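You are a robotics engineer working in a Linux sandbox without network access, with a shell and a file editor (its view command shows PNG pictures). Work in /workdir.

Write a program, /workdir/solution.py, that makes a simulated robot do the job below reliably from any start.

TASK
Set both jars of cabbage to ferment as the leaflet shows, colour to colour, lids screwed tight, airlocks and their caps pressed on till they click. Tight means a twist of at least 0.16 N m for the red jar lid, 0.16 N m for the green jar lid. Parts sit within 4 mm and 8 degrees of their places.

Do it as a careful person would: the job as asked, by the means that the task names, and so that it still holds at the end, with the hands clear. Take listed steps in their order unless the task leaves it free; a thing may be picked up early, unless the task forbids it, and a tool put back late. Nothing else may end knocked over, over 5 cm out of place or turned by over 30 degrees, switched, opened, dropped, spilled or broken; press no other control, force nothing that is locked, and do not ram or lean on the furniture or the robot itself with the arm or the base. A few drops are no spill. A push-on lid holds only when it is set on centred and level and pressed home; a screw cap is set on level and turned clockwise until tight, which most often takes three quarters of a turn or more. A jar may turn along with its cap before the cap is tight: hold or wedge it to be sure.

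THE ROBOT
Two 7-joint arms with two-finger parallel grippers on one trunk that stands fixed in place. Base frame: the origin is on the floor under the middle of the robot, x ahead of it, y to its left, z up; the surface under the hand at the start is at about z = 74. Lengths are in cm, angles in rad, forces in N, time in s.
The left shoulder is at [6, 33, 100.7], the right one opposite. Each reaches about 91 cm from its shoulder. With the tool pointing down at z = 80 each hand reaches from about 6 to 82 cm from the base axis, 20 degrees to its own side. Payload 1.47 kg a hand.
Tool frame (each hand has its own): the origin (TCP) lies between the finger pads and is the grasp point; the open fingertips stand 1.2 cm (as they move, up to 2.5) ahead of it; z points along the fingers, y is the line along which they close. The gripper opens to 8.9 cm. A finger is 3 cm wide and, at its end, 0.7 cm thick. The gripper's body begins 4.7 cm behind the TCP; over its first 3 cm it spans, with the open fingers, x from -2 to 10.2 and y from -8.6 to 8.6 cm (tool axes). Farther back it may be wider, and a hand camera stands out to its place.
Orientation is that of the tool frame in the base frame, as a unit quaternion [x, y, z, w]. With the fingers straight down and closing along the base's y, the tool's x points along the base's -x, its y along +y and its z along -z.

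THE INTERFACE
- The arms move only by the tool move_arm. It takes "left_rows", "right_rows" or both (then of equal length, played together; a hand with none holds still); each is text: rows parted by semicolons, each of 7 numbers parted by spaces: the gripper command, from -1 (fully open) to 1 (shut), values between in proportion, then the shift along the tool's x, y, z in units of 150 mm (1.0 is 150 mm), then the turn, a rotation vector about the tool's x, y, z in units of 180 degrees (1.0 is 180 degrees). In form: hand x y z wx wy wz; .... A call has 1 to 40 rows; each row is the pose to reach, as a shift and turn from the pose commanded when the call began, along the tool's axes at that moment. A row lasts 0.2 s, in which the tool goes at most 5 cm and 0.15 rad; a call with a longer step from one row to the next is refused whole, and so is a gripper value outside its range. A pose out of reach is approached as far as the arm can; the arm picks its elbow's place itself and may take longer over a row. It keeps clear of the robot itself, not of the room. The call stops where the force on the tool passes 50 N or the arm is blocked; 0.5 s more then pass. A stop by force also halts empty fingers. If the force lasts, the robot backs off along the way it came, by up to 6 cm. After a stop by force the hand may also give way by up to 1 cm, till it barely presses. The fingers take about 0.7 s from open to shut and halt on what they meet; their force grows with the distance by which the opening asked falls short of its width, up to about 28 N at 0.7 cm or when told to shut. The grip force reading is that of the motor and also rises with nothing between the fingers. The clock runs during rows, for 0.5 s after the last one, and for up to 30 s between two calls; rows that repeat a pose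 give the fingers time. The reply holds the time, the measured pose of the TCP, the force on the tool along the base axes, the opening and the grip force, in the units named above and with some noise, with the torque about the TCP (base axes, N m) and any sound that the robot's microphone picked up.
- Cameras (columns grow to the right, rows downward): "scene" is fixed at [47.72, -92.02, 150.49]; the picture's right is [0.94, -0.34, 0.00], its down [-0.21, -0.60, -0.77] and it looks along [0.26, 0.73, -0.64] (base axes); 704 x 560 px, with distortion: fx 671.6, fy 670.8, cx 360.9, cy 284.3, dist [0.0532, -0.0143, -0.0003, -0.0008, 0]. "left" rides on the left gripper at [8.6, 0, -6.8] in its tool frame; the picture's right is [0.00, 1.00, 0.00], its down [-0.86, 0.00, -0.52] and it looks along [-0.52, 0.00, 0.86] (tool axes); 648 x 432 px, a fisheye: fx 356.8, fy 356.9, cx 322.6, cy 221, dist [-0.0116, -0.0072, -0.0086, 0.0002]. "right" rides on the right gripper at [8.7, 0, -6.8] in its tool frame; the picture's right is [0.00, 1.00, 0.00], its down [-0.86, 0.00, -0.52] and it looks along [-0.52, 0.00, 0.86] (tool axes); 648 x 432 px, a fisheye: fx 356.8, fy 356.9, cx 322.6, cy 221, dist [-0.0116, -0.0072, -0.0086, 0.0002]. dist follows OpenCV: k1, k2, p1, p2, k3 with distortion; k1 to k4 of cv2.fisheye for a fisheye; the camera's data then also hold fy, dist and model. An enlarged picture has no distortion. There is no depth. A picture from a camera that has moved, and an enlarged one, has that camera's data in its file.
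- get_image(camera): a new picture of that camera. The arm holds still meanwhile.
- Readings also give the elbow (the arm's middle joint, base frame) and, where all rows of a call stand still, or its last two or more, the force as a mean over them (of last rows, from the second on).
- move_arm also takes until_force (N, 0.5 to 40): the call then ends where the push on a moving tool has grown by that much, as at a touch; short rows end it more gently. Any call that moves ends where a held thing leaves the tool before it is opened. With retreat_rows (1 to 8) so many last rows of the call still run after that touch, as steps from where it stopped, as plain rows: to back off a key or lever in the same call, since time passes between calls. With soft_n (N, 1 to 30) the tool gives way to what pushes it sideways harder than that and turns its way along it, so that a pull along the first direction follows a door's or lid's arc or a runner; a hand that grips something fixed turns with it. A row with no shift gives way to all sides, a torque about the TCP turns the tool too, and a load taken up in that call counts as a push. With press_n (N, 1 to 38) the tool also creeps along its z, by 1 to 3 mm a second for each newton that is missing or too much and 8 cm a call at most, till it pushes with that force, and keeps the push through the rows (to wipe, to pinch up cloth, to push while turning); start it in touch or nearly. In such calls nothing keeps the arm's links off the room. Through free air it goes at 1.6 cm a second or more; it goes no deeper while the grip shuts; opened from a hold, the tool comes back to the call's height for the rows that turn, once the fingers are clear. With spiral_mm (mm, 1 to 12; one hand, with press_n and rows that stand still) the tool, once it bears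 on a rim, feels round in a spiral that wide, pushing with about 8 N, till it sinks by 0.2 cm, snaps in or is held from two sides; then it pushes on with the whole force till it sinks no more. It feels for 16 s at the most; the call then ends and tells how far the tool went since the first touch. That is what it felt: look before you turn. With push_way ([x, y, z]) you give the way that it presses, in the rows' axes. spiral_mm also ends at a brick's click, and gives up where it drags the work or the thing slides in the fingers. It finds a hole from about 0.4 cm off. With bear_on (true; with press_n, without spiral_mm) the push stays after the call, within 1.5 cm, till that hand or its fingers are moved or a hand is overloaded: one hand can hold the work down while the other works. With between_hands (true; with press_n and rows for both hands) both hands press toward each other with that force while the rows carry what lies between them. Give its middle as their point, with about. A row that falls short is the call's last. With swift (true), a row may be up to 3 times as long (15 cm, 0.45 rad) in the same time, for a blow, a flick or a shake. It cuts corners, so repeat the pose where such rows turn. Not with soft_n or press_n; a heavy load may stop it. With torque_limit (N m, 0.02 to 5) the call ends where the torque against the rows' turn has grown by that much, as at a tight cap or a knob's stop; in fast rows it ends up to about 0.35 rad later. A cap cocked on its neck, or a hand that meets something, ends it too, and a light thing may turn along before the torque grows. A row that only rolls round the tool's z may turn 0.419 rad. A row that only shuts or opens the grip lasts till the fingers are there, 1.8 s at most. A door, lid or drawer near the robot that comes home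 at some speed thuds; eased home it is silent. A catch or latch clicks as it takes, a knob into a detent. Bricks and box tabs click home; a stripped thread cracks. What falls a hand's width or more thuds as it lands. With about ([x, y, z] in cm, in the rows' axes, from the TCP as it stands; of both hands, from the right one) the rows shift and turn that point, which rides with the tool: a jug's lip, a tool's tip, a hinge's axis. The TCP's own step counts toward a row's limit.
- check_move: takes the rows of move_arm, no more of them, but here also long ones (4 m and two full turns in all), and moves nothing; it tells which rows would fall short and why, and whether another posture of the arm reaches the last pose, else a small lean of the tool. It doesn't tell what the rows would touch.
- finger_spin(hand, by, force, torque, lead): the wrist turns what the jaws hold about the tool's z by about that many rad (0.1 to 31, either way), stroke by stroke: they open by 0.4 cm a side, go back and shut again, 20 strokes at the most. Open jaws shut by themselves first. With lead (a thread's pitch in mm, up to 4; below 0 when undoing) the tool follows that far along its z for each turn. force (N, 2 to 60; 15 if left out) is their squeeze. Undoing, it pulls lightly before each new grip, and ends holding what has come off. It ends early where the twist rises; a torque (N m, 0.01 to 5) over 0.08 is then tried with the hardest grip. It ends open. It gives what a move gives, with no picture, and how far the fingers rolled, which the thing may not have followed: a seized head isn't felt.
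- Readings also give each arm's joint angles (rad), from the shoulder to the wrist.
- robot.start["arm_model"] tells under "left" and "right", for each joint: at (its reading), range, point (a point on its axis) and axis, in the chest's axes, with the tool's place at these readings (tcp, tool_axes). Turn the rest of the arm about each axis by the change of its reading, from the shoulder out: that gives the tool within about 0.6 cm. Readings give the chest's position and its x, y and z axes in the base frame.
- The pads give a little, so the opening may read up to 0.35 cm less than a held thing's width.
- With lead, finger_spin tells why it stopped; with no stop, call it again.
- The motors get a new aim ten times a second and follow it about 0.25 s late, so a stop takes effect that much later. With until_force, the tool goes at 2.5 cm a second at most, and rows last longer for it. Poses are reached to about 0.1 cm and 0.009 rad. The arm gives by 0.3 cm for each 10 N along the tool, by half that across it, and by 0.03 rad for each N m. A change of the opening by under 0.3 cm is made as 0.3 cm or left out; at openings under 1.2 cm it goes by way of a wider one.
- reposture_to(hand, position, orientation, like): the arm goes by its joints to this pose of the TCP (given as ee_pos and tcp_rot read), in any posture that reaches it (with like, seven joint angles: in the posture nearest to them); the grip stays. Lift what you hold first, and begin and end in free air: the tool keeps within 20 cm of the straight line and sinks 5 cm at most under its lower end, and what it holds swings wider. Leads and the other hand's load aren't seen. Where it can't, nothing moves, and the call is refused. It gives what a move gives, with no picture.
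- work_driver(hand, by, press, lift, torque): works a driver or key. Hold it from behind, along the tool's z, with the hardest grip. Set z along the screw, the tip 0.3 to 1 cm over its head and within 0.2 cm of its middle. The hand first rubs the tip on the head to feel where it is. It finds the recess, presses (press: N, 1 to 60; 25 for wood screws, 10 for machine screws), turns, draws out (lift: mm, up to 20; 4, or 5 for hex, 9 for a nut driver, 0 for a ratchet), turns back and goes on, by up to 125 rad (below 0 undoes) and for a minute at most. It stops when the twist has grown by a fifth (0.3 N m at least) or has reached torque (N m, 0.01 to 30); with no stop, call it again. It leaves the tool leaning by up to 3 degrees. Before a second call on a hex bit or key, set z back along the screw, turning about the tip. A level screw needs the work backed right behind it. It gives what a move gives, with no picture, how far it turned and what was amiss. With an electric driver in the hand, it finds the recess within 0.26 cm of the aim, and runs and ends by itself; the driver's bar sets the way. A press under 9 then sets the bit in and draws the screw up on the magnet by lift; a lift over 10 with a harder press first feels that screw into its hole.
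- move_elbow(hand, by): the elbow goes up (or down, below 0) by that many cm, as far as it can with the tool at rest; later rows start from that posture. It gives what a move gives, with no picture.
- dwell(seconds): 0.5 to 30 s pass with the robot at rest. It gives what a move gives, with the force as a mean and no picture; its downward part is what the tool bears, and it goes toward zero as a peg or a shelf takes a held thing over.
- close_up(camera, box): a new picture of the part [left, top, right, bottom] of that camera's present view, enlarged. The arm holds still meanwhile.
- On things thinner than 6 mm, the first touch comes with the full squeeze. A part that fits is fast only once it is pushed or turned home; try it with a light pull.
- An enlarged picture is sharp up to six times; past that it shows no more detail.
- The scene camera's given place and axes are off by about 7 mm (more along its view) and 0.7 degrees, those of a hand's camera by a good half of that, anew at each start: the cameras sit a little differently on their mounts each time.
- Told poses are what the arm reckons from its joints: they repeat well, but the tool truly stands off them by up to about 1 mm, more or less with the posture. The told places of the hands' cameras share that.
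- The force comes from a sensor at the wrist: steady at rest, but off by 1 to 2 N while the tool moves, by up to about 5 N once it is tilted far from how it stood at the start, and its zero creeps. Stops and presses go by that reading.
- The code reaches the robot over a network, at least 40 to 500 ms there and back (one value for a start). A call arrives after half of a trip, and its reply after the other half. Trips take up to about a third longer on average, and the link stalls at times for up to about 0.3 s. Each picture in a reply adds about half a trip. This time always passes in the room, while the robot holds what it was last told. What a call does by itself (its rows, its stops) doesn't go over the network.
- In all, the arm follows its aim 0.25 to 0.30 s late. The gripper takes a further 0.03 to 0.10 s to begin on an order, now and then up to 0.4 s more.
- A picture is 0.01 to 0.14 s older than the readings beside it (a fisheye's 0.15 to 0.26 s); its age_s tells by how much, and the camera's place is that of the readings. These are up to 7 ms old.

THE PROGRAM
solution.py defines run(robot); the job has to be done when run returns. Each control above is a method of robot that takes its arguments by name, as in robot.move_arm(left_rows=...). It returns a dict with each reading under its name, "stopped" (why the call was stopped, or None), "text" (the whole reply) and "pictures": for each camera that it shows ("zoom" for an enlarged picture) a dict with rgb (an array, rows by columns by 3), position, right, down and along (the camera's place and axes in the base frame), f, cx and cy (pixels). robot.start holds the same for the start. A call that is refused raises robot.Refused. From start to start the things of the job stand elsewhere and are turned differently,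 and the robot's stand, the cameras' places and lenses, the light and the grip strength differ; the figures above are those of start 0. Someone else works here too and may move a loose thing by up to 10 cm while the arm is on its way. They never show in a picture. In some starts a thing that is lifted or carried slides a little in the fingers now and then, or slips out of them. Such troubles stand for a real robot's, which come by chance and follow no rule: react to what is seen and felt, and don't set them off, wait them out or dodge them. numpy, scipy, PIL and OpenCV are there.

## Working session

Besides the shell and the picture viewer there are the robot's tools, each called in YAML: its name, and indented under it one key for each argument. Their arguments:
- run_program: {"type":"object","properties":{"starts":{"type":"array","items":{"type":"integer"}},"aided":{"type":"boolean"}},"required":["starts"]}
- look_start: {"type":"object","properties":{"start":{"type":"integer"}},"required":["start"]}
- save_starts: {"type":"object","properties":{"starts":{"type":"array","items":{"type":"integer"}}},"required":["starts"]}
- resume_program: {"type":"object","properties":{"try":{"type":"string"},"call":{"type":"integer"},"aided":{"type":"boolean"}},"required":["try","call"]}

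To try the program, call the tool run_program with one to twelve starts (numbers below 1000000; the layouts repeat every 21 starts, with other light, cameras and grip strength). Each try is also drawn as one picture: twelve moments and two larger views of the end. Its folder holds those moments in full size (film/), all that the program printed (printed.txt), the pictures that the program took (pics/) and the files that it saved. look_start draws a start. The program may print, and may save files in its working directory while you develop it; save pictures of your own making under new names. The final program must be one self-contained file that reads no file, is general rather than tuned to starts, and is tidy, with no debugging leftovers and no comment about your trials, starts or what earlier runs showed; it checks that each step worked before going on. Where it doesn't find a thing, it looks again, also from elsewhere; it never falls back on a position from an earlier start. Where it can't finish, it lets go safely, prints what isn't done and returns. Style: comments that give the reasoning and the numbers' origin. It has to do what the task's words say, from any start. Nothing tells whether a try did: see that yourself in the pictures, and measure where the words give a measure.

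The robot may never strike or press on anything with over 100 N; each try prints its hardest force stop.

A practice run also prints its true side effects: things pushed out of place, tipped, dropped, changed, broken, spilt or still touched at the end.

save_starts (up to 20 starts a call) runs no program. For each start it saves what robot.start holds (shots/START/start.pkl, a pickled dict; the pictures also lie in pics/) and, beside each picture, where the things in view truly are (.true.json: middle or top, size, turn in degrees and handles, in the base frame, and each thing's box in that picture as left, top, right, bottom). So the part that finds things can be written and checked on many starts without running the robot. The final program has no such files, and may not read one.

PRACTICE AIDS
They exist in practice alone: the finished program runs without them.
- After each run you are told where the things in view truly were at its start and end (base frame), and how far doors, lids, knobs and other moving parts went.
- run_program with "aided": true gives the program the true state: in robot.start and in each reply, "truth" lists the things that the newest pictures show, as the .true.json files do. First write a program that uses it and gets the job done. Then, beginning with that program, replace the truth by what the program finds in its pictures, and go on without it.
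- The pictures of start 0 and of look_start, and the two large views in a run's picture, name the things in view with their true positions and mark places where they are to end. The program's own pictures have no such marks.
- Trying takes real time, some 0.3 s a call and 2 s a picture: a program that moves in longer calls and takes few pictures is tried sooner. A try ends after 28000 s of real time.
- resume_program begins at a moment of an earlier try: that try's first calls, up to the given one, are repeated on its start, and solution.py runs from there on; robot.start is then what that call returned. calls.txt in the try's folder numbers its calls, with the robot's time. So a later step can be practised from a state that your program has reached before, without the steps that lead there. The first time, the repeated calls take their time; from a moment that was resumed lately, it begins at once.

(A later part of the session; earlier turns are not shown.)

run_program:
  starts: [0,3,11,16]
  aided: true

```text
start 0: the program ran to its end; ended at 26 s after 22 calls; force stops 0; side effects: none; picture: runs/003_start0/film.png
truly, at the start (base frame, cm): jar stand middle [63.5, -9.0, 75.6], turned -90.0 degrees; red cabbage jar middle [52.3, 14.6, 82.4], turned -35.0 degrees; glass weight middle [48.2, 0.1, 75.5], turned 88.0 degrees; airlock float middle [65.0, 22.8, 77.5], turned -90.0 degrees; white cabbage jar middle [54.3, -44.6, 82.4], turned 178.0 degrees; glass weight middle [62.4, -33.8, 77.1], turned 91.0 degrees; airlock float middle [64.5, -38.5, 77.5], turned -90.0 degrees; red jar lid middle [74.5, -9.8, 75.3], turned -156.0 degrees; red airlock middle [45.8, 28.9, 75.6], turned 105.0 degrees; red airlock cap middle [71.7,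 -38.3, 76.3], turned -12.0 degrees; green jar lid middle [51.8, -19.2, 75.3], turned 50.0 degrees; green airlock middle [88.8, -54.3, 75.6], turned -128.0 degrees; green airlock cap middle [61.5, 29.0, 76.3], turned 1.0 degrees; fermenting set right board middle [63.5, -38.5, 74.8], turned -90.0 degrees; fermenting set left board middle [64.0, 22.8, 74.8], turned -90.0 degrees
truly, at the end (base frame, cm): jar stand middle [63.5, -9.0, 75.6], turned -90.0 degrees; red cabbage jar middle [52.3, 14.6, 82.4], turned -35.0 degrees; glass weight middle [48.2, 0.1, 75.5], turned 88.0 degrees; airlock float middle [65.0, 22.8, 77.5], turned -90.0 degrees; white cabbage jar middle [54.3, -44.6, 82.4], turned 178.0 degrees; glass weight middle [62.4, -33.8, 77.1], turned 91.0 degrees; airlock float middle [64.5, -38.5, 77.5], turned -90.0 degrees; red jar lid middle [74.5, -9.8, 75.3], turned -156.0 degrees; red airlock middle [45.8, 28.9, 75.6], turned 105.0 degrees; red airlock cap middle [71.7, -38.3, 76.3], turned -12.0 degrees; green jar lid middle [51.8, -19.2, 75.3], turned 50.0 degrees; green airlock middle [88.8, -54.3, 75.6], turned -128.0 degrees; green airlock cap middle [61.5, 29.0, 76.3], turned 1.0 degrees; fermenting set left board middle [64.0, 22.8, 74.8], turned -90.0 degrees; fermenting set right board middle [63.5, -38.5, 74.8], turned -90.0 degrees
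['stopped', 'text', 'taken', 'truth', 'pictures']
pic 2.46 ['stopped', 'text', 'taken', 'truth', 'pictures']
move 12 real 4.36 sim 5.0 None []
   left [ 0.05 -0.03 -0.07] [ 0.0027 -0.0007  0.    ] [2.457, -0.911, -1.342, 1.457, -0.918, 1.822, -1.159] [0.3, 0.1, 0.3]
   right [0.04 0.14 0.09] [-0.0025  0.0037 -0.    ] [2.56, -1.44, -0.798, 1.499, -1.461, 2.349, -1.079] [0.0, -0.3, -0.2]
pic 2.26 ['stopped', 'text', 'taken', 'truth', 'pictures']
pic 3.25 ['stopped', 'text', 'taken', 'truth', 'pictures']
clock: 22.8
left_ee_pos: [55.05, 14.97, 107.93]
left_tcp_rot: [-0.5, 0.866, 0.001, -0.001]
left_contact_force: [0.3, 0.1, 0.3]
left_wrist_torque: [-0.01, 0.05, 0.0]
left_width: 8.88
left_grip_force: 0.1
left_joint angles: [2.457, -0.911, -1.342, 1.457, -0.918, 1.822, -1.159]
left_elbow: [26.6, 43.21, 119.58]
right_ee_pos: [55.04, -22.86, 108.09]
right_tcp_rot: [0.5, 0.866, -0.002, 0.001]
right_contact_force: [0.0, -0.3, -0.2]
right_wrist_torque: [0.05, 0.0, 0.0]
right_width: 8.88
right_grip_force: 0.1
right_joint angles: [2.56, -1.44, -0.798, 1.499, -1.461, 2.349, -1.079]
right_elbow: [31.91, -45.5, 108.19]
left joints allow a turn about the tool's z of: [1.92, -4.712]
right joints allow a turn about the tool's z of: [4.189, -1.92]
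chest position: [0.0, 0.01, 100.69]
chest axes: [[1.0, 0.0, 0.0], [0.0, 1.0, 0.0], [0.0, 0.0, 1.0]]
stops so far: 1
taken
move 11 real 1.7 sim 2.3 stopped in row 3 (left hand): the arm was blocked; the commanded pose is now the measured one []
   left [ 26.61 -26.61  -3.6 ] [0.     0.0062 0.9318] [2.264, -0.958, -1.185, 1.634, -0.913, 1.843, -1.239] [0.2, 0.3, 0.4]
   right [26.49 19.36 -3.38] [ 0.0104  0.0042 -0.9318] [2.466, -1.491, -0.726, 1.639, -1.382, 2.391, -1.129] [0.2, -1.1, 1.0]
pic 1.68 ['stopped', 'text', 'taken', 'truth', 'pictures']
1.1417090892791748 {'stopped': None, 'text': 'left hand would fall short: row 2, 3 (row 2: the arm is stretched; short by 30.7 cm and 0.0 rad; no clear posture reaches the last pose from here)', 'left hand would fall short': 'row 2, 3 (row 2: the arm is stretched; short by 30.7 cm and 0.0 rad; no clear posture reaches the last pose from here)', 'pictures': {}}
{'position': array([ 46.54,  11.5 , 115.01]), 'right': array([-0.8031,  0.5959, -0.0029]), 'down': array([0.507 , 0.6858, 0.5221]), 'along': array([ 0.3131,  0.4178, -0.8529]), 'f': 1012.2, 'cx': 401.6, 'cy': 62.2, 'age_s': 0.183} (648, 648, 3) ['stopped', 'text', '2.84 times; it has an f, cx and cy of its own', 'truth', 'pictures']

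start 3: the program ran to its end; ended at 29 s after 22 calls; force stops 0; side effects: none; picture: runs/003_start3/film.png
truly, at the start (base frame, cm): jar stand middle [68.5, 1.0, 75.6], turned -90.0 degrees; red cabbage jar middle [94.3, 33.2, 77.0], turned -80.0 degrees; glass weight middle [74.8, 22.4, 77.1], turned -56.0 degrees; airlock float middle [69.5, 30.5, 77.5], turned -90.0 degrees; white cabbage jar middle [79.9, 6.8, 80.8], turned 103.0 degrees; glass weight middle [57.3, -6.0, 75.5], turned 108.0 degrees; airlock float middle [67.4, -29.7, 77.5], turned -99.0 degrees; red jar lid middle [64.9, -17.5, 76.9], turned 71.0 degrees; red airlock middle [53.2, 7.9, 75.6], turned 149.0 degrees; red airlock cap middle [49.7, -32.6, 75.7], turned 69.0 degrees; green jar lid middle [70.2, 39.7, 76.9], turned 85.0 degrees; green airlock middle [80.3, -3.4, 75.6], turned -105.0 degrees; green airlock cap middle [55.0, 34.3, 76.3], turned 29.0 degrees; fermenting set right board middle [66.5, -29.5, 74.8], turned -99.0 degrees; fermenting set leaflet middle [96.6, -2.0, 87.3], turned -91.0 degrees
truly, at the end (base frame, cm): jar stand middle [68.5, 1.0, 75.6], turned -90.0 degrees; red cabbage jar middle [94.3, 33.2, 77.0], turned -80.0 degrees; glass weight middle [74.8, 22.4, 77.1], turned -56.0 degrees; airlock float middle [69.5, 30.5, 77.5], turned -90.0 degrees; white cabbage jar middle [79.9, 6.8, 80.8], turned 103.0 degrees; glass weight middle [57.3, -6.0, 75.5], turned 108.0 degrees; airlock float middle [67.4, -29.7, 77.5], turned -99.0 degrees; red jar lid middle [64.9, -17.5, 76.9], turned 71.0 degrees; red airlock middle [53.2, 7.9, 75.6], turned 149.0 degrees; red airlock cap middle [49.7, -32.6, 75.7], turned 69.0 degrees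; green jar lid middle [70.2, 39.7, 76.9], turned 85.0 degrees; green airlock middle [80.3, -3.4, 75.6], turned -105.0 degrees; green airlock cap middle [55.0, 34.3, 76.3], turned 29.0 degrees
ken', 'truth', 'pictures']
pic 2.25 ['stopped', 'text', 'taken', 'truth', 'pictures']
move 12 real 4.77 sim 4.1 None []
   left [ 0.02  0.05 -0.08] [0.0005 0.0072 0.0028] [2.454, -0.916, -1.335, 1.464, -0.929, 1.826, -1.15] [0.5, 0.5, 0.3]
   right [-0.05  0.06 -0.04] [0.0003 0.0045 0.0044] [-0.632, 1.396, 2.286, 1.511, -1.396, 2.286, -1.091] [0.1, -0.4, 0.0]
pic 2.03 ['stopped', 'text', 'taken', 'truth', 'pictures']
pic 2.47 ['stopped', 'text', 'taken', 'truth', 'pictures']
clock: 23.3
left_ee_pos: [55.02, 15.05, 107.92]
left_tcp_rot: [-0.501, 0.865, 0.002, 0.003]
left_contact_force: [0.5, 0.5, 0.3]
left_wrist_torque: [-0.05, 0.07, 0.0]
left_width: 8.87
left_grip_force: 0.1
left_joint angles: [2.454, -0.916, -1.335, 1.464, -0.929, 1.826, -1.15]
left_elbow: [26.59, 43.29, 119.5]
right_ee_pos: [54.95, -22.94, 107.96]
right_tcp_rot: [0.498, 0.867, -0.001, 0.002]
right_contact_force: [0.1, -0.4, 0.0]
right_wrist_torque: [0.07, 0.0, 0.01]
right_width: 8.87
right_grip_force: 0.1
right_joint angles: [-0.632, 1.396, 2.286, 1.511, -1.396, 2.286, -1.091]
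right_elbow: [31.2, -46.5, 109.2]
left joints allow a turn about the tool's z of: [1.92, -4.712]
right joints allow a turn about the tool's z of: [4.712, -1.92]
chest position: [0.01, -0.0, 100.69]
chest axes: [[1.0, 0.0, 0.0], [0.0, 1.0, -0.0001], [0.0, 0.0001, 1.0]]
taken
move 11 real 3.53 sim 3.9 stopped in row 9 (left hand): the arm was blocked (upper arm on something outside); the commanded pose is now the measured one []
   left [ 10.73 -10.89  -1.45] [-0.004   0.0101  0.3744] [1.752, -1.346, -0.658, 2.073, -0.82, 2.169, -1.73] [0.2, 0.7, 0.2]
   right [10.53  7.69 -1.45] [ 0.002   0.0101 -0.3701] [-0.997, 1.634, 2.709, 1.991, -0.946, 2.588, -1.464] [-0.1, 0.0, 0.2]
pic 3.29 ['stopped', 'text', 'taken', 'truth', 'pictures']
1.2519409656524658 {'stopped': None, 'text': 'left hand would fall short: row 2, 3 (row 2: the arm is stretched; short by 26.6 cm and 0.0 rad; no clear posture reaches the last pose from here)', 'left hand would fall short': 'row 2, 3 (row 2: the arm is stretched; short by 26.6 cm and 0.0 rad; no clear posture reaches the last pose from here)', 'pictures': {}}
{'position': array([ 27.7 ,  30.96, 117.22]), 'right': array([-0.3693,  0.9293, -0.007 ]), 'down': array([0.7906, 0.3182, 0.523 ]), 'along': array([ 0.4883,  0.1875, -0.8523]), 'f': 1012.2, 'cx': 401.6, 'cy': 62.2, 'age_s': 0.234} (648, 648, 3) ['stopped', 'text', '2.84 times; it has an f, cx and cy of its own', 'truth', 'pictures']

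start 11: the program ran to its end; ended at 24 s after 22 calls; force stops 0; side effects: none; picture: runs/003_start11/film.png
truly, at the start (base frame, cm): jar stand middle [65.8, -10.3, 75.6], turned -94.0 degrees; red cabbage jar middle [58.2, 44.7, 77.5], turned 1.0 degrees; glass weight middle [57.2, 8.5, 77.1], turned 41.0 degrees; airlock float middle [62.1, 20.3, 77.5], turned -90.0 degrees; white cabbage jar middle [72.0, -63.3, 77.5], turned -6.0 degrees; glass weight middle [57.0, -52.3, 77.1], turned 37.0 degrees; airlock float middle [60.8, -40.3, 77.5], turned -87.0 degrees; red jar lid middle [69.0, -33.2, 76.9], turned -51.0 degrees; red airlock middle [82.7, 26.0, 75.6], turned -58.0 degrees; red airlock cap middle [47.6, -18.4, 74.7], turned 19.0 degrees; green jar lid middle [45.6, 9.6, 76.4], turned -148.0 degrees; green airlock middle [64.7, -60.5, 75.6], turned 93.0 degrees; green airlock cap middle [43.8, 24.3, 74.7], turned -79.0 degrees; fermenting set right board middle [59.8, -40.3, 74.8], turned -87.0 degrees; fermenting set left board middle [61.1, 20.3, 74.8], turned -90.0 degrees
truly, at the end (base frame, cm): jar stand middle [65.8, -10.3, 75.6], turned -94.0 degrees; red cabbage jar middle [58.2, 44.7, 77.5], turned 1.0 degrees; glass weight middle [57.2, 8.5, 77.1], turned 41.0 degrees; airlock float middle [62.1, 20.3, 77.5], turned -90.0 degrees; white cabbage jar middle [72.0, -63.3, 77.5], turned -6.0 degrees; glass weight middle [57.0, -52.3, 77.1], turned 37.0 degrees; airlock float middle [60.8, -40.3, 77.5], turned -87.0 degrees; red jar lid middle [69.0, -33.2, 76.9], turned -51.0 degrees; red airlock middle [82.7, 26.0, 75.6], turned -58.0 degrees; red airlock cap middle [47.6, -18.4, 74.7], turned 19.0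 degrees; green jar lid middle [45.6, 9.6, 76.4], turned -148.0 degrees; green airlock middle [64.7, -60.5, 75.6], turned 93.0 degrees; green airlock cap middle [43.8, 24.3, 74.7], turned -79.0 degrees; fermenting set left board middle [61.1, 20.3, 74.8], turned -90.0 degrees; fermenting set right board middle [59.8, -40.3, 74.8], turned -87.0 degrees
aken', 'truth', 'pictures']
move 13 real 3.87 sim 4.0 None []
   left [-0.03  0.02  0.05] [-0.0045 -0.0003  0.009 ] [2.48, -0.993, -1.267, 1.452, -1.002, 1.885, -1.11] [-0.2, 0.4, 0.2]
   right [-0.06  0.02 -0.04] [-0.0015  0.0055 -0.0018] [2.595, -1.48, -0.75, 1.504, -1.511, 2.398, -1.07] [-0.5, -0.2, 0.3]
pic 2.12 ['stopped', 'text', 'taken', 'truth', 'pictures']
pic 1.92 ['stopped', 'text', 'taken', 'truth', 'pictures']
clock: 20.8
left_ee_pos: [54.97, 15.02, 108.05]
left_tcp_rot: [-0.504, 0.864, -0.002, 0.001]
left_contact_force: [-0.2, 0.4, 0.2]
left_wrist_torque: [-0.05, -0.03, 0.0]
left_width: 8.88
left_grip_force: 0.1
left_joint angles: [2.48, -0.993, -1.267, 1.452, -1.002, 1.885, -1.11]
left_elbow: [27.8, 43.6, 117.99]
right_ee_pos: [54.94, -22.98, 107.96]
right_tcp_rot: [0.501, 0.866, -0.002, 0.002]
right_contact_force: [-0.5, -0.2, 0.3]
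right_wrist_torque: [0.02, -0.07, 0.0]
right_width: 8.88
right_grip_force: 0.1
right_joint angles: [2.595, -1.48, -0.75, 1.504, -1.511, 2.398, -1.07]
right_elbow: [32.51, -44.9, 107.19]
left joints allow a turn about the tool's z of: [1.92, -4.538]
right joints allow a turn about the tool's z of: [4.189, -1.92]
chest position: [-0.02, -0.01, 100.71]
chest axes: [[1.0, -0.0001, 0.0001], [0.0001, 1.0, -0.0001], [-0.0001, 0.0001, 1.0]]
hardest press of base, trunk or arm so far: 58 N
stops so far: 2
taken
move 11 real 1.34 sim 1.9 stopped in row 3 (left hand): the arm was blocked; the commanded pose is now the measured one []
   left [ 28.23 -28.29  -3.65] [-0.0021  0.0042  0.9917] [2.388, -1.007, -1.201, 1.543, -0.988, 1.895, -1.155] [-0.1, 0.0, 0.1]
   right [28.12 20.45 -3.74] [ 0.      0.0042 -0.9854] [2.552, -1.508, -0.709, 1.576, -1.475, 2.429, -1.1] [0.0, -3.0, 1.7]
pic 1.89 ['stopped', 'text', 'taken', 'truth', 'pictures']
0.8570599555969238 {'stopped': None, 'text': 'left hand would fall short: row 2, 3 (row 2: the arm is stretched; short by 30.7 cm and 0.0 rad; no clear posture reaches the last pose from here)', 'left hand would fall short': 'row 2, 3 (row 2: the arm is stretched; short by 30.7 cm and 0.0 rad; no clear posture reaches the last pose from here)', 'pictures': {}}
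{'position': array([ 48.51,   9.56, 114.77]), 'right': array([-0.8377,  0.5461, -0.0014]), 'down': array([0.4656, 0.7154, 0.5209]), 'along': array([ 0.2853,  0.4357, -0.8536]), 'f': 1012.2, 'cx': 401.6, 'cy': 62.2, 'age_s': 0.224} (648, 648, 3) ['stopped', 'text', '2.84 times; it has an f, cx and cy of its own', 'truth', 'pictures']

start 16: the program ran to its end; ended at 27 s after 22 calls; force stops 0; side effects: none; picture: runs/003_start16/film.png
truly, at the start (base frame, cm): jar stand middle [65.5, -0.5, 75.6], turned -92.0 degrees; red cabbage jar middle [50.1, 42.7, 82.4], turned 91.0 degrees; glass weight middle [73.1, 30.0, 77.1], turned 80.0 degrees; airlock float middle [62.0, 30.2, 77.5], turned -92.0 degrees; white cabbage jar middle [62.8, -52.3, 78.1], turned 7.0 degrees; glass weight middle [69.0, -18.6, 77.1], turned -6.0 degrees; airlock float middle [64.8, -29.4, 77.5], turned -87.0 degrees; red jar lid middle [49.6, 2.0, 75.3], turned 107.0 degrees; red airlock middle [80.3, 42.1, 75.6], turned -97.0 degrees; red airlock cap middle [49.5, -42.4, 75.7], turned -9.0 degrees; green jar lid middle [54.8, 24.2, 76.9], turned -21.0 degrees; green airlock middle [85.2, -25.0, 75.6], turned 95.0 degrees; green airlock cap middle [65.3, 44.4, 75.5], turned 74.0 degrees; fermenting set left board middle [61.0, 30.2, 74.8], turned -92.0 degrees
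truly, at the end (base frame, cm): jar stand middle [65.5, -0.5, 75.6], turned -92.0 degrees; red cabbage jar middle [50.1, 42.7, 82.4], turned 91.0 degrees; glass weight middle [73.1, 30.0, 77.1], turned 80.0 degrees; airlock float middle [62.0, 30.2, 77.5], turned -92.0 degrees; white cabbage jar middle [62.8, -52.3, 78.1], turned 7.0 degrees; glass weight middle [69.0, -18.6, 77.1], turned -6.0 degrees; airlock float middle [64.8, -29.4, 77.5], turned -87.0 degrees; red jar lid middle [49.6, 2.0, 75.3], turned 107.0 degrees; red airlock middle [80.3, 42.1, 75.6], turned -97.0 degrees; red airlock cap middle [49.5, -42.4, 75.7], turned -9.0 degrees; green jar lid middle [54.8, 24.2, 76.9], turned -21.0 degrees; green airlock middle [85.2, -25.0, 75.6], turned 95.0 degrees; green airlock cap middle [65.3, 44.4, 75.5], turned 74.0 degrees; fermenting set left board middle [61.0, 30.2, 74.8], turned -92.0 degrees
 ['stopped', 'text', 'taken', 'truth', 'pictures']
pic 2.15 ['stopped', 'text', 'taken', 'truth', 'pictures']
move 12 real 3.38 sim 4.0 None []
   left [-0.02 -0.01  0.  ] [-0.0027  0.0007  0.    ] [2.449, -0.904, -1.344, 1.464, -0.911, 1.813, -1.159] [0.9, 0.2, 0.2]
   right [-0.05  0.04 -0.13] [-0.0029  0.0109 -0.0018] [2.594, -1.478, -0.754, 1.51, -1.513, 2.396, -1.068] [0.2, -0.2, 0.1]
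pic 1.58 ['stopped', 'text', 'taken', 'truth', 'pictures']
pic 2.39 ['stopped', 'text', 'taken', 'truth', 'pictures']
clock: 22.5
left_ee_pos: [54.98, 14.99, 108.0]
left_tcp_rot: [-0.5, 0.866, -0.001, 0.001]
left_contact_force: [0.9, 0.2, 0.2]
left_wrist_torque: [-0.02, 0.12, -0.02]
left_width: 8.88
left_grip_force: 0.1
left_joint angles: [2.449, -0.904, -1.344, 1.464, -0.911, 1.813, -1.159]
left_elbow: [26.4, 43.31, 119.81]
right_ee_pos: [54.95, -22.96, 107.87]
right_tcp_rot: [0.501, 0.866, -0.004, 0.004]
right_contact_force: [0.2, -0.2, 0.1]
right_wrist_torque: [0.04, 0.01, -0.01]
right_width: 8.88
right_grip_force: 0.0
right_joint angles: [2.594, -1.478, -0.754, 1.51, -1.513, 2.396, -1.068]
right_elbow: [32.51, -45.0, 107.2]
left joints allow a turn about the tool's z of: [1.92, -4.712]
right joints allow a turn about the tool's z of: [4.189, -1.92]
chest position: [0.0, -0.0, 100.69]
chest axes: [[1.0, 0.0, 0.0], [0.0, 1.0, -0.0001], [0.0, 0.0001, 1.0]]
taken
move 11 real 5.08 sim 3.4 stopped in row 9 (left hand): the arm was blocked; the commanded pose is now the measured one []
   left [ 9.62 -9.67 -1.12] [0.     0.006  0.3336] [1.721, -1.361, -0.632, 2.079, -0.801, 2.197, -1.784] [-0.5, 0.0, 0.0]
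   right [ 9.4   6.8  -1.24] [ 0.01    0.0121 -0.3316] [2.257, -1.689, -0.328, 1.979, -0.911, 2.705, -1.375] [-0.6, -0.7, 0.8]
pic 2.09 ['stopped', 'text', 'taken', 'truth', 'pictures']
1.3664662837982178 {'stopped': None, 'text': 'left hand would fall short: row 2, 3 (row 2: the arm is stretched; short by 26.1 cm and 0.0 rad; no clear posture reaches the last pose from here)', 'left hand would fall short': 'row 2, 3 (row 2: the arm is stretched; short by 26.1 cm and 0.0 rad; no clear posture reaches the last pose from here)', 'pictures': {}}
{'position': array([ 26.47,  32.42, 117.53]), 'right': array([-0.3293,  0.9442, -0.0025]), 'down': array([0.8055, 0.2823, 0.521 ]), 'along': array([ 0.4926,  0.1697, -0.8536]), 'f': 1012.2, 'cx': 401.6, 'cy': 62.2, 'age_s': 0.185} (648, 648, 3) ['stopped', 'text', '2.84 times; it has an f, cx and cy of its own', 'truth', 'pictures']
```

```bash
cd /workdir; ls runs; cat runs/*3_start0/printed.txt
```

```text
002_start0
003_start0
003_start11
003_start16
003_start3
move 8 real 4.1 sim 2.6 stopped in row 8 (left hand): the arm was blocked (forearm on something outside); the commanded pose is now the measured one []
   left [ 0.   -0.43 -0.03] [ 0.    -0.004  0.008] [0.703, -0.49, -0.688, 1.937, -0.304, 1.599, -3.065] [0.1, 0.3, 0.3]
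   right [-0.08  0.3  -0.15] [0.006 0.006 0.   ] [1.194, -0.867, -0.967, 1.822, -0.702, 1.827, -2.916] [-0.2, 0.1, -0.3]
pic 2.62 ['stopped', 'text', 'taken', 'truth', 'pictures']
pic 2.72 ['stopped', 'text', 'taken', 'truth', 'pictures']
move 7 real 6.12 sim 3.9 None []
   left [-0.01  0.07  0.08] [-0.004  0.002  0.   ] [0.859, -0.279, -0.347, 1.869, -0.093, 1.532, -2.616] [-0.2, 0.7, 0.3]
   right [-0.01  0.09 -0.04] [-0.004  0.002  0.   ] [1.386, -0.579, -0.794, 1.927, -0.407, 1.641, -2.491] [0.1, -0.3, 0.0]
pic 3.0 ['stopped', 'text', 'taken', 'truth', 'pictures']
pic 1.74 ['stopped', 'text', 'taken', 'truth', 'pictures']
move 9 real 5.1 sim 5.0 None []
   left [-0.21 -0.02  0.02] [-0.0038  0.0063 -0.0023] [2.742, -0.937, -1.663, 0.401, -1.194, 2.279, -3.06] [0.3, 0.5, 0.2]
   right [-1.82  2.33 -0.11] [-0.0018  0.0124 -0.0022] [2.475, -0.93, -1.571, 0.634, -1.14, 2.234, -3.054] [0.1, -0.5, 0.2]
pic 1.93 ['stopped', 'text', 'taken', 'truth', 'pictures']
pic 2.83 ['stopped', 'text', 'taken', 'truth', 'pictures']
move 7 real 2.4 sim 3.2 None []
   left [ 0.18  0.1  -0.12] [ 0.0063 -0.0076  0.0025] [2.95, -0.991, -1.475, 0.714, -1.169, 2.232, -2.82] [0.1, 0.1, 0.2]
   right [-0.09  0.01  0.14] [-0.0003  0.0057 -0.0043] [2.648, -0.937, -1.484, 0.939, -1.028, 2.154, -2.885] [-0.3, -0.4, 0.0]
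pic 2.21 ['stopped', 'text', 'taken', 'truth', 'pictures']
pic 2.28 ['stopped', 'text', 'taken', 'truth', 'pictures']
move 7 real 3.11 sim 3.1 None []
   left [  3.72 -19.35   1.36] [-0.0575 -0.1211  0.6229] [2.541, -1.049, -1.26, 1.131, -1.145, 2.168, -3.012] [0.2, 0.3, 0.2]
   right [ 3.67 19.67  1.43] [ 0.0569 -0.1168 -0.6351] [2.545, -1.325, -0.831, 1.161, -1.585, 2.464, -3.061] [0.6, -0.3, -0.3]
pic 2.86 ['stopped', 'text', 'taken', 'truth', 'pictures']
pic 2.46 ['stopped', 'text', 'taken', 'truth', 'pictures']
move 12 real 4.36 sim 5.0 None []
   left [ 0.05 -0.03 -0.07] [ 0.0027 -0.0007  0.    ] [2.457, -0.911, -1.342, 1.457, -0.918, 1.822, -1.159] [0.3, 0.1, 0.3]
   right [0.04 0.14 0.09] [-0.0025  0.0037 -0.    ] [2.56, -1.44, -0.798, 1.499, -1.461, 2.349, -1.079] [0.0, -0.3, -0.2]
pic 2.26 ['stopped', 'text', 'taken', 'truth', 'pictures']
pic 3.25 ['stopped', 'text', 'taken', 'truth', 'pictures']
clock: 22.8
left_ee_pos: [55.05, 14.97, 107.93]
left_tcp_rot: [-0.5, 0.866, 0.001, -0.001]
left_contact_force: [0.3, 0.1, 0.3]
left_wrist_torque: [-0.01, 0.05, 0.0]
left_width: 8.88
left_grip_force: 0.1
left_joint angles: [2.457, -0.911, -1.342, 1.457, -0.918, 1.822, -1.159]
left_elbow: [26.6, 43.21, 119.58]
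right_ee_pos: [55.04, -22.86, 108.09]
right_tcp_rot: [0.5, 0.866, -0.002, 0.001]
right_contact_force: [0.0, -0.3, -0.2]
right_wrist_torque: [0.05, 0.0, 0.0]
right_width: 8.88
right_grip_force: 0.1
right_joint angles: [2.56, -1.44, -0.798, 1.499, -1.461, 2.349, -1.079]
right_elbow: [31.91, -45.5, 108.19]
left joints allow a turn about the tool's z of: [1.92, -4.712]
right joints allow a turn about the tool's z of: [4.189, -1.92]
chest position: [0.0, 0.01, 100.69]
chest axes: [[1.0, 0.0, 0.0], [0.0, 1.0, 0.0], [0.0, 0.0, 1.0]]
stops so far: 1
taken
move 11 real 1.7 sim 2.3 stopped in row 3 (left hand): the arm was blocked; the commanded pose is now the measured one []
   left [ 26.61 -26.61  -3.6 ] [0.     0.0062 0.9318] [2.264, -0.958, -1.185, 1.634, -0.913, 1.843, -1.239] [0.2, 0.3, 0.4]
   right [26.49 19.36 -3.38] [ 0.0104  0.0042 -0.9318] [2.466, -1.491, -0.726, 1.639, -1.382, 2.391, -1.129] [0.2, -1.1, 1.0]
pic 1.68 ['stopped', 'text', 'taken', 'truth', 'pictures']
1.1417090892791748 {'stopped': None, 'text': 'left hand would fall short: row 2, 3 (row 2: the arm is stretched; short by 30.7 cm and 0.0 rad; no clear posture reaches the last pose from here)', 'left hand would fall short': 'row 2, 3 (row 2: the arm is stretched; short by 30.7 cm and 0.0 rad; no clear posture reaches the last pose from here)', 'pictures': {}}
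{'position': array([ 46.54,  11.5 , 115.01]), 'right': array([-0.8031,  0.5959, -0.0029]), 'down': array([0.507 , 0.6858, 0.5221]), 'along': array([ 0.3131,  0.4178, -0.8529]), 'f': 1012.2, 'cx': 401.6, 'cy': 62.2, 'age_s': 0.183} (648, 648, 3) ['stopped', 'text', '2.84 times; it has an f, cx and cy of its own', 'truth', 'pictures']
```

View /workdir/runs/003_start3/film.png

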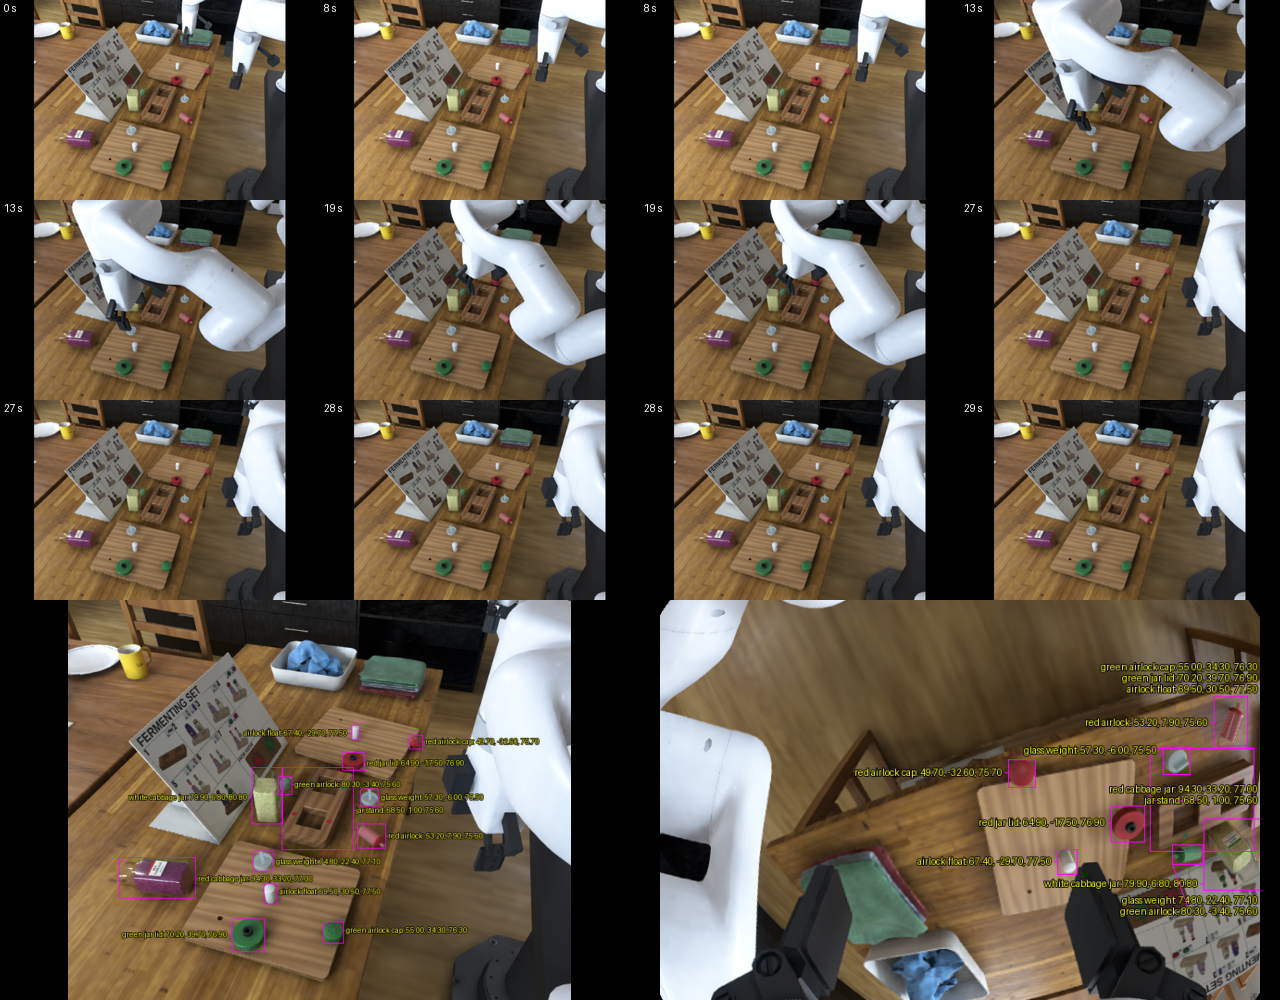

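```bash
cd /workdir; for s in 3 11 16; do grep -A2 "^move" runs/003_start$s/printed.txt | grep -v "^--" | cut -c1-170; done; head -8 runs/003_start3/calls.txt | cut -c1-300; ls runs/003_start3/pics | head -30; ls -la --time-style=full-iso runs/003*/log.pkl
```

```text
move 9 real 5.93 sim 3.8 None []
   left [ 0.01 -0.02  0.01] [0.    0.    0.002] [0.955, -0.616, -0.822, 1.922, -0.438, 1.66, -2.946] [0.1, 0.3, 0.2]
   right [0.   0.04 0.01] [0. 0. 0.] [-1.934, 0.867, 2.169, 1.806, -0.714, 1.84, -2.918] [0.3, -0.3, 0.0]
move 7 real 3.66 sim 3.9 None []
   left [-0.03  0.13  0.05] [0.    0.    0.002] [1.134, -0.318, -0.565, 1.866, -0.168, 1.546, -2.543] [0.3, 0.4, 0.1]
   right [-0.02 -0.07  0.03] [0.    0.002 0.   ] [-1.719, 0.607, 2.33, 1.925, -0.429, 1.653, -2.47] [0.1, -0.3, 0.0]
move 9 real 5.06 sim 4.9 None []
   left [-0.04 -0.16 -0.25] [ 0.0005  0.0043 -0.006 ] [2.752, -0.941, -1.679, 0.398, -1.189, 2.278, -3.065] [0.3, -0.2, 0.3]
   right [-1.79  2.35 -0.08] [-0.002   0.0144 -0.0002] [-0.663, 0.929, 1.566, 0.632, -1.138, 2.234, -3.06] [0.0, 0.0, -0.1]
move 6 real 3.18 sim 3.3 None []
   left [ 0.18 -0.06  0.17] [ 0.0026 -0.0069  0.0002] [2.964, -0.981, -1.496, 0.693, -1.155, 2.231, -2.833] [0.1, 0.0, 0.3]
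   right [-0.01  0.04  0.07] [-0.0004  0.0036  0.    ] [-0.489, 0.927, 1.632, 0.934, -1.011, 2.147, -2.896] [-0.3, 0.1, -0.5]
move 7 real 2.97 sim 3.3 None []
   left [  3.7  -19.37   1.54] [-0.0608 -0.1188  0.6229] [2.546, -1.049, -1.255, 1.121, -1.147, 2.173, -3.014] [0.1, 0.3, 0.3]
   right [ 3.62 19.64  1.42] [ 0.0626 -0.1178 -0.6413] [-0.618, 1.297, 2.264, 1.154, -1.529, 2.435, -3.056] [-0.1, 0.6, 0.0]
move 12 real 4.77 sim 4.1 None []
   left [ 0.02  0.05 -0.08] [0.0005 0.0072 0.0028] [2.454, -0.916, -1.335, 1.464, -0.929, 1.826, -1.15] [0.5, 0.5, 0.3]
   right [-0.05  0.06 -0.04] [0.0003 0.0045 0.0044] [-0.632, 1.396, 2.286, 1.511, -1.396, 2.286, -1.091] [0.1, -0.4, 0.0]
move 11 real 3.53 sim 3.9 stopped in row 9 (left hand): the arm was blocked (upper arm on something outside); the commanded pose is now the measured one []
   left [ 10.73 -10.89  -1.45] [-0.004   0.0101  0.3744] [1.752, -1.346, -0.658, 2.073, -0.82, 2.169, -1.73] [0.2, 0.7, 0.2]
   right [10.53  7.69 -1.45] [ 0.002   0.0101 -0.3701] [-0.997, 1.634, 2.709, 1.991, -0.946, 2.588, -1.464] [-0.1, 0.0, 0.2]
move 8 real 2.43 sim 2.7 stopped in row 7 (left hand): the arm was blocked (forearm on something outside); the commanded pose is now the measured one []
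   left [ -1.93 -13.36  -1.87] [ 0.008 -0.004 -0.01 ] [0.831, -0.531, -0.506, 2.073, -0.253, 1.548, -2.761] [-0.1, 0.1, -0.2]
   right [-1.53 10.02 -2.44] [0.004 0.    0.   ] [1.171, -0.857, -0.843, 2.033, -0.604, 1.728, -2.712] [-0.2, -0.2, 0.2]
move 5 real 3.03 sim 2.6 None []
   left [ 0.01 -0.04 -0.02] [0. 0. 0.] [0.929, -0.281, -0.401, 1.868, -0.11, 1.536, -2.597] [-0.1, 0.1, -0.3]
   right [0.03 0.09 0.03] [-0.002  0.    -0.002] [1.379, -0.574, -0.792, 1.925, -0.4, 1.639, -2.496] [-0.4, 0.0, -0.3]
move 9 real 5.71 sim 5.0 None []
   left [-0.13  0.01 -0.09] [-0.004   0.0063 -0.0003] [2.726, -0.911, -1.794, 0.433, -1.054, 2.243, -3.06] [0.2, 0.3, 0.1]
   right [-1.83  2.39 -0.06] [-0.0002  0.0184  0.002 ] [2.452, -0.908, -1.621, 0.667, -1.073, 2.203, -3.054] [-0.4, -0.4, 0.1]
move 7 real 2.92 sim 3.1 None []
   left [0.04 0.03 0.04] [ 0.0008 -0.0046  0.002 ] [2.937, -0.969, -1.52, 0.728, -1.112, 2.211, -2.82] [0.1, 0.6, 0.0]
   right [ 0.05 -0.06  0.02] [-0.0031 -0.003  -0.0022] [2.658, -0.911, -1.545, 0.927, -0.986, 2.138, -2.908] [-0.5, -0.1, 0.0]
move 7 real 3.88 sim 3.4 stopped in row 4 (left hand): the arm was blocked; the commanded pose is now the measured one []
   left [  3.22 -19.02   1.91] [-0.0486 -0.1118  0.5497] [2.532, -1.093, -1.173, 1.161, -1.206, 2.21, -3.056] [0.2, 0.2, 0.2]
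   right [ 3.43 19.05  1.46] [ 0.0559 -0.0975 -0.6359] [2.538, -1.36, -0.78, 1.192, -1.618, 2.487, -3.056] [-0.2, 0.0, -0.3]
move 13 real 3.87 sim 4.0 None []
   left [-0.03  0.02  0.05] [-0.0045 -0.0003  0.009 ] [2.48, -0.993, -1.267, 1.452, -1.002, 1.885, -1.11] [-0.2, 0.4, 0.2]
   right [-0.06  0.02 -0.04] [-0.0015  0.0055 -0.0018] [2.595, -1.48, -0.75, 1.504, -1.511, 2.398, -1.07] [-0.5, -0.2, 0.3]
move 11 real 1.34 sim 1.9 stopped in row 3 (left hand): the arm was blocked; the commanded pose is now the measured one []
   left [ 28.23 -28.29  -3.65] [-0.0021  0.0042  0.9917] [2.388, -1.007, -1.201, 1.543, -0.988, 1.895, -1.155] [-0.1, 0.0, 0.1]
   right [28.12 20.45 -3.74] [ 0.      0.0042 -0.9854] [2.552, -1.508, -0.709, 1.576, -1.475, 2.429, -1.1] [0.0, -3.0, 1.7]
move 10 real 6.05 sim 3.5 None []
   left [ 0.03  0.03 -0.12] [ 0.002 -0.002  0.   ] [0.747, -0.51, -0.721, 1.936, -0.33, 1.604, -3.06] [0.4, 0.1, -0.1]
   right [-0.07  0.13 -0.01] [0.    0.    0.002] [1.185, -0.846, -0.972, 1.813, -0.693, 1.824, -2.936] [0.0, 0.1, 0.0]
move 7 real 5.87 sim 3.8 None []
   left [-0.05 -0.06  0.11] [ 0.     0.006 -0.002] [0.986, -0.293, -0.445, 1.868, -0.127, 1.536, -2.581] [0.2, 0.0, -0.1]
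   right [ 0.17 -0.2  -0.01] [0.002 0.    0.   ] [1.386, -0.583, -0.803, 1.925, -0.407, 1.639, -2.499] [0.0, 0.0, 0.1]
move 9 real 5.44 sim 5.6 None []
   left [-0.15  0.04 -0.24] [0.0018 0.0023 0.0022] [2.73, -0.925, -1.735, 0.428, -1.117, 2.258, -3.053] [0.3, -0.3, -0.1]
   right [-1.88  2.36  0.05] [-0.0036  0.0164 -0.0043] [2.468, -0.918, -1.593, 0.644, -1.112, 2.224, -3.053] [0.1, -0.3, 0.1]
move 7 real 2.93 sim 3.2 None []
   left [ 0.07 -0.05  0.25] [-0.0049 -0.0035 -0.0005] [2.953, -0.986, -1.473, 0.702, -1.161, 2.234, -2.824] [-0.1, -0.1, 0.1]
   right [-0.06 -0.05  0.01] [ 0.0001 -0.0003  0.002 ] [2.651, -0.929, -1.51, 0.934, -1.009, 2.149, -2.899] [-0.3, -0.1, 0.3]
move 7 real 1.95 sim 2.4 None []
   left [  3.67 -19.22   1.66] [-0.0568 -0.1166  0.623 ] [2.532, -1.026, -1.285, 1.127, -1.117, 2.152, -3.025] [-0.1, -0.3, 0.2]
   right [ 3.62 19.52  1.5 ] [ 0.0647 -0.1137 -0.6375] [2.559, -1.339, -0.803, 1.154, -1.613, 2.487, -3.061] [-0.2, -0.1, 0.0]
move 12 real 3.38 sim 4.0 None []
   left [-0.02 -0.01  0.  ] [-0.0027  0.0007  0.    ] [2.449, -0.904, -1.344, 1.464, -0.911, 1.813, -1.159] [0.9, 0.2, 0.2]
   right [-0.05  0.04 -0.13] [-0.0029  0.0109 -0.0018] [2.594, -1.478, -0.754, 1.51, -1.513, 2.396, -1.068] [0.2, -0.2, 0.1]
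move 11 real 5.08 sim 3.4 stopped in row 9 (left hand): the arm was blocked; the commanded pose is now the measured one []
   left [ 9.62 -9.67 -1.12] [0.     0.006  0.3336] [1.721, -1.361, -0.632, 2.079, -0.801, 2.197, -1.784] [-0.5, 0.0, 0.0]
   right [ 9.4   6.8  -1.24] [ 0.01    0.0121 -0.3316] [2.257, -1.689, -0.328, 1.979, -0.911, 2.705, -1.375] [-0.6, -0.7, 0.8]
1 3.8 s move_arm
2 4.0 s get_image
3 4.5 s get_image
4 7.7 s move_arm
5 8.0 s get_image
6 8.4 s get_image
7 12.6 s move_arm
8 13.0 s get_image
000_left.json
000_left.png
000_right.json
000_right.png
000_scene.json
000_scene.png
002_left.json
002_left.png
003_right.json
003_right.png
006_left.json
006_left.png
007_right.json
007_right.png
009_left.json
009_left.png
011_right.json
011_right.png
013_left.json
013_left.png
014_right.json
014_right.png
017_left.json
017_left.png
018_right.json
018_right.png
020_left.json
020_left.png
021_right.json
021_right.png
-rw-r--r-- 1 agent agent 11326964 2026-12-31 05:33:52.361970295 +0000 runs/003_start0/log.pkl
-rw-r--r-- 1 agent agent 11328632 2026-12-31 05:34:04.701154322 +0000 runs/003_start11/log.pkl
-rw-r--r-- 1 agent agent 11327083 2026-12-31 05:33:51.252138068 +0000 runs/003_start16/log.pkl
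-rw-r--r-- 1 agent agent 11326014 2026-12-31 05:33:54.900138242 +0000 runs/003_start3/log.pkl
```

```bash
cd /workdir; cat > dev/kin0.py <<'E'
import numpy as np,pickle
from scipy.spatial.transform import Rotation as Rot
def fk(st,h,q):
    m=st['arm_model'][h]; R=np.eye(3);t=np.array(st['chest position']);P=[];A=[]
    for i in range(7):
        a=np.array(m['axis'][i]);p=np.array(m['point'][i])
        P.append(R@p+t);A.append(R@a)
        Ri=Rot.from_rotvec(a/np.linalg.norm(a)*(q[i]-m['at'][i])).as_matrix()
        t=t+R@(p-Ri@p);R=R@Ri
    return R@np.array(m['tcp'])+t,R@np.array(m['tool_axes']).T,np.array(P),np.array(A)
E
python3 - <<'E'
import sys;sys.path.insert(0,'/workdir/dev')
from kin0 import *
np.set_printoptions(precision=3,suppress=True,linewidth=150)
for s in (0,3,11,16):
    st=pickle.load(open(f'shots/{s}/start.pkl','rb'))
    log=pickle.load(open(f'runs/003_start{s}/log.pkl','rb'))
    if s in(0,3):
      for h in('left','right'):
        p,R,P,A=fk(st,h,np.zeros(7));print(h,p,R,np.c_[P,A],sep='\n')
    for r in log:
        if 'clock' in r:
            for h in('left','right'):
                p,R,P,A=fk(st,h,r[h+'_joint angles'])
                if r['stopped']:print(s,h,p-r[h+'_ee_pos'],Rot.from_matrix(R.T@Rot.from_quat(r[h+'_tcp_rot']).as_matrix()).as_rotvec(),'elbow',P[3],'wrist',P[4],r['stopped'][15:80])
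for s in range(20):
    st=pickle.load(open(f'shots/{s}/start.pkl','rb'));print(s,st['left_joint angles'],st['right_joint angles'])
E
```

```text
left
[ -4.079  33.007 188.921]
[[-1. -0.  0.]
 [ 0. -1. -0.]
 [ 0. -0.  1.]]
[[  6.     33.01  100.69    0.      0.     -1.   ]
 [  6.     33.01  100.69   -0.      1.      0.   ]
 [  6.002  33.005 129.988  -0.     -0.     -1.   ]
 [ 11.254  33.012 129.994  -0.      1.     -0.   ]
 [  3.513  33.009 164.25   -0.     -0.     -1.   ]
 [  3.513  33.009 164.25   -0.      1.     -0.   ]
 [ -4.082  33.007 173.941  -0.      0.     -1.   ]]
right
[ -4.123 -32.996 188.92 ]
[[-1. -0. -0.]
 [ 0. -1.  0.]
 [-0.  0.  1.]]
[[  6.    -32.99  100.69    0.      0.      1.   ]
 [  6.    -32.99  100.69    0.      1.      0.   ]
 [  5.999 -32.993 129.99   -0.     -0.      1.   ]
 [ 11.244 -32.993 129.987  -0.      1.      0.   ]
 [  3.484 -32.991 164.239  -0.     -0.      1.   ]
 [  3.484 -32.991 164.239   0.      1.      0.   ]
 [ -4.117 -32.997 173.94   -0.      0.      1.   ]]
0 left [-0.018  0.071 -0.03 ] [ 0.001 -0.001  0.001] elbow [  0.363  42.156 128.454] wrist [ 34.514  42.142 136.646] 8 (left hand): the arm was blocked (forearm on something outside)
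0 right [-0.011  0.05  -0.02 ] [-0.    -0.002 -0.001] elbow [  2.507 -53.557 121.918] wrist [ 34.402 -51.482 136.471] 8 (left hand): the arm was blocked (forearm on something outside)
0 left [-0.021  0.044 -0.018] [-0.001 -0.    -0.002] elbow [ 24.333  47.471 119.158] wrist [ 47.155  24.669 133.036] 3 (left hand): the arm was blocked; the commanded pose is now the
0 right [0.009 0.089 0.017] [ 0. -0.  0.] elbow [ 30.724 -48.339 106.934] wrist [ 47.717 -32.442 133.238] 3 (left hand): the arm was blocked; the commanded pose is now the
left
[ -4.085  32.984 188.93 ]
[[-1. -0.  0.]
 [ 0. -1. -0.]
 [ 0. -0.  1.]]
[[  6.01   32.99  100.69    0.      0.     -1.   ]
 [  6.01   32.99  100.69   -0.      1.      0.   ]
 [  6.009  32.993 129.992  -0.      0.     -1.   ]
 [ 11.255  32.994 129.99    0.      1.     -0.   ]
 [  3.5    32.99  164.249  -0.     -0.     -1.   ]
 [  3.5    32.99  164.249   0.      1.      0.   ]
 [ -4.094  32.988 173.95   -0.      0.     -1.   ]]
right
[ -4.094 -33.013 188.912]
[[-1. -0. -0.]
 [ 0. -1. -0.]
 [-0. -0.  1.]]
[[  6.01  -33.01  100.69    0.      0.      1.   ]
 [  6.01  -33.01  100.69    0.      1.      0.   ]
 [  6.009 -33.009 129.984   0.      0.      1.   ]
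 [ 11.264 -33.012 129.986   0.      1.     -0.   ]
 [  3.511 -33.016 164.234   0.     -0.      1.   ]
 [  3.511 -33.016 164.234   0.      1.      0.   ]
 [ -4.093 -33.01  173.932  -0.     -0.      1.   ]]
3 left [ 0.062  0.036 -0.025] [ 0. -0.  0.] elbow [ 14.148  59.597 111.266] wrist [ 31.677  40.725 135.151] 9 (left hand): the arm was blocked (upper arm on something outsid
3 right [0.036 0.046 0.039] [ 0.002 -0.002  0.   ] elbow [ 23.897 -56.622 103.601] wrist [ 33.369 -44.667 135.231] 9 (left hand): the arm was blocked (upper arm on something outsid
11 left [-0.009 -0.053  0.057] [-0.002  0.002 -0.002] elbow [  0.535  42.741 128.295] wrist [ 33.087  31.341 134.896] 7 (left hand): the arm was blocked (forearm on something outside)
11 right [ 0.002 -0.005  0.003] [ 0.001 -0.    -0.001] elbow [  1.876 -52.828 122.532] wrist [ 33.572 -43.249 134.225] 7 (left hand): the arm was blocked (forearm on something outside)
11 left [-0.027 -0.016 -0.023] [-0.     0.001  0.001] elbow [ 29.325  43.382 115.983] wrist [ 55.252  29.643 135.275] 4 (left hand): the arm was blocked; the commanded pose is now the
11 right [-0.014 -0.005 -0.013] [-0.001 -0.001  0.   ] elbow [ 31.031 -45.783 110.492] wrist [ 55.034 -37.598 134.781] 4 (left hand): the arm was blocked; the commanded pose is now the
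11 left [-0.026  0.029 -0.002] [-0.     0.001 -0.   ] elbow [ 26.659  45.672 117.966] wrist [ 48.937  23.081 133.014] 3 (left hand): the arm was blocked; the commanded pose is now the
11 right [0.03  0.108 0.053] [ 0.001 -0.     0.001] elbow [ 31.987 -46.283 106.528] wrist [ 49.32 -31.02 132.98] 3 (left hand): the arm was blocked; the commanded pose is now the
16 left [ 0.046  0.031 -0.08 ] [-0.001 -0.001 -0.002] elbow [ 13.223  59.995 110.939] wrist [ 30.611  41.853 135.466] 9 (left hand): the arm was blocked; the commanded pose is now the
16 right [0.051 0.046 0.007] [-0.001  0.001  0.001] elbow [ 26.117 -54.898 102.165] wrist [ 33.083 -45.849 135.378] 9 (left hand): the arm was blocked; the commanded pose is now the
0 [0.77, -0.311, -0.131, 2.047, -0.04, 1.405, -2.489] [1.115, -0.595, -0.785, 2.203, -0.414, 1.401, -2.644]
1 [0.686, -0.211, -0.237, 2.182, -0.054, 1.168, -2.665] [1.379, -0.588, -0.796, 2.11, -0.41, 1.475, -2.424]
2 [0.925, -0.188, -0.412, 1.967, -0.077, 1.347, -2.606] [1.604, -0.749, -0.941, 2.032, -0.581, 1.606, -2.346]
3 [1.063, -0.389, -0.389, 2.098, -0.145, 1.408, -2.416] [-0.553, 0.431, 0.885, 1.585, -0.344, 1.288, -2.758]
4 [0.714, -0.124, -0.202, 2.018, -0.026, 1.246, -2.618] [1.354, -0.642, -0.759, 2.091, -0.426, 1.55, -2.428]
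5 [0.754, -0.286, -0.106, 2.021, -0.031, 1.407, -2.485] [1.833, -0.663, -1.501, 1.81, -0.672, 1.424, -2.676]
6 [0.665, -0.339, -0.258, 2.068, -0.086, 1.405, -2.705] [0.738, -0.131, -0.23, 2.046, -0.031, 1.227, -2.618]
7 [0.686, -0.278, -0.246, 2.047, -0.068, 1.363, -2.679] [-0.206, 0.147, -0.517, 1.728, 0.077, 1.286, 2.405]
8 [0.642, -0.389, -0.26, 2.046, -0.103, 1.478, -2.728] [1.445, -0.4, -0.892, 2.152, -0.325, 1.265, -2.449]
9 [0.475, -0.113, 0.031, 1.976, 0.003, 1.279, -2.635] [1.347, -0.377, -1.107, 2.101, -0.358, 1.237, -2.751]
10 [0.672, -0.3, -0.264, 2.22, -0.082, 1.213, -2.695] [1.431, -0.457, -0.876, 2.162, -0.36, 1.302, -2.435]
11 [1.058, -0.354, -0.374, 2.047, -0.129, 1.426, -2.417] [1.269, -0.768, -0.724, 2.215, -0.48, 1.557, -2.429]
12 [0.688, -0.272, -0.253, 2.115, -0.07, 1.29, -2.677] [1.421, -0.49, -0.864, 2.164, -0.379, 1.328, -2.428]
13 [0.106, 0.377, 0.431, 1.363, -0.157, 1.435, -2.609] [-0.995, -0.265, -0.058, 2.005, -0.016, 1.401, 2.093]
14 [1.918, -0.874, -1.398, 1.831, -0.857, 1.534, -2.484] [1.456, -0.312, -0.892, 2.094, -0.253, 1.257, -2.475]
15 [0.466, 0.037, 0.138, 1.936, -0.005, 1.171, -2.536] [1.272, -0.901, -0.672, 2.182, -0.515, 1.717, -2.412]
16 [0.695, -0.209, -0.23, 2.112, -0.051, 1.237, -2.656] [1.063, -0.396, -0.386, 2.072, -0.147, 1.44, -2.421]
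17 [1.319, -0.393, -0.984, 2.073, -0.337, 1.309, -2.677] [1.454, -0.365, -0.908, 2.166, -0.304, 1.222, -2.457]
18 [0.719, -0.206, -0.241, 1.976, -0.051, 1.367, -2.648] [1.368, -0.627, -0.812, 2.194, -0.447, 1.426, -2.41]
19 [1.084, -0.457, -0.677, 2.005, -0.281, 1.506, -2.665] [1.04, -0.393, -0.367, 2.037, -0.138, 1.475, -2.429]
```

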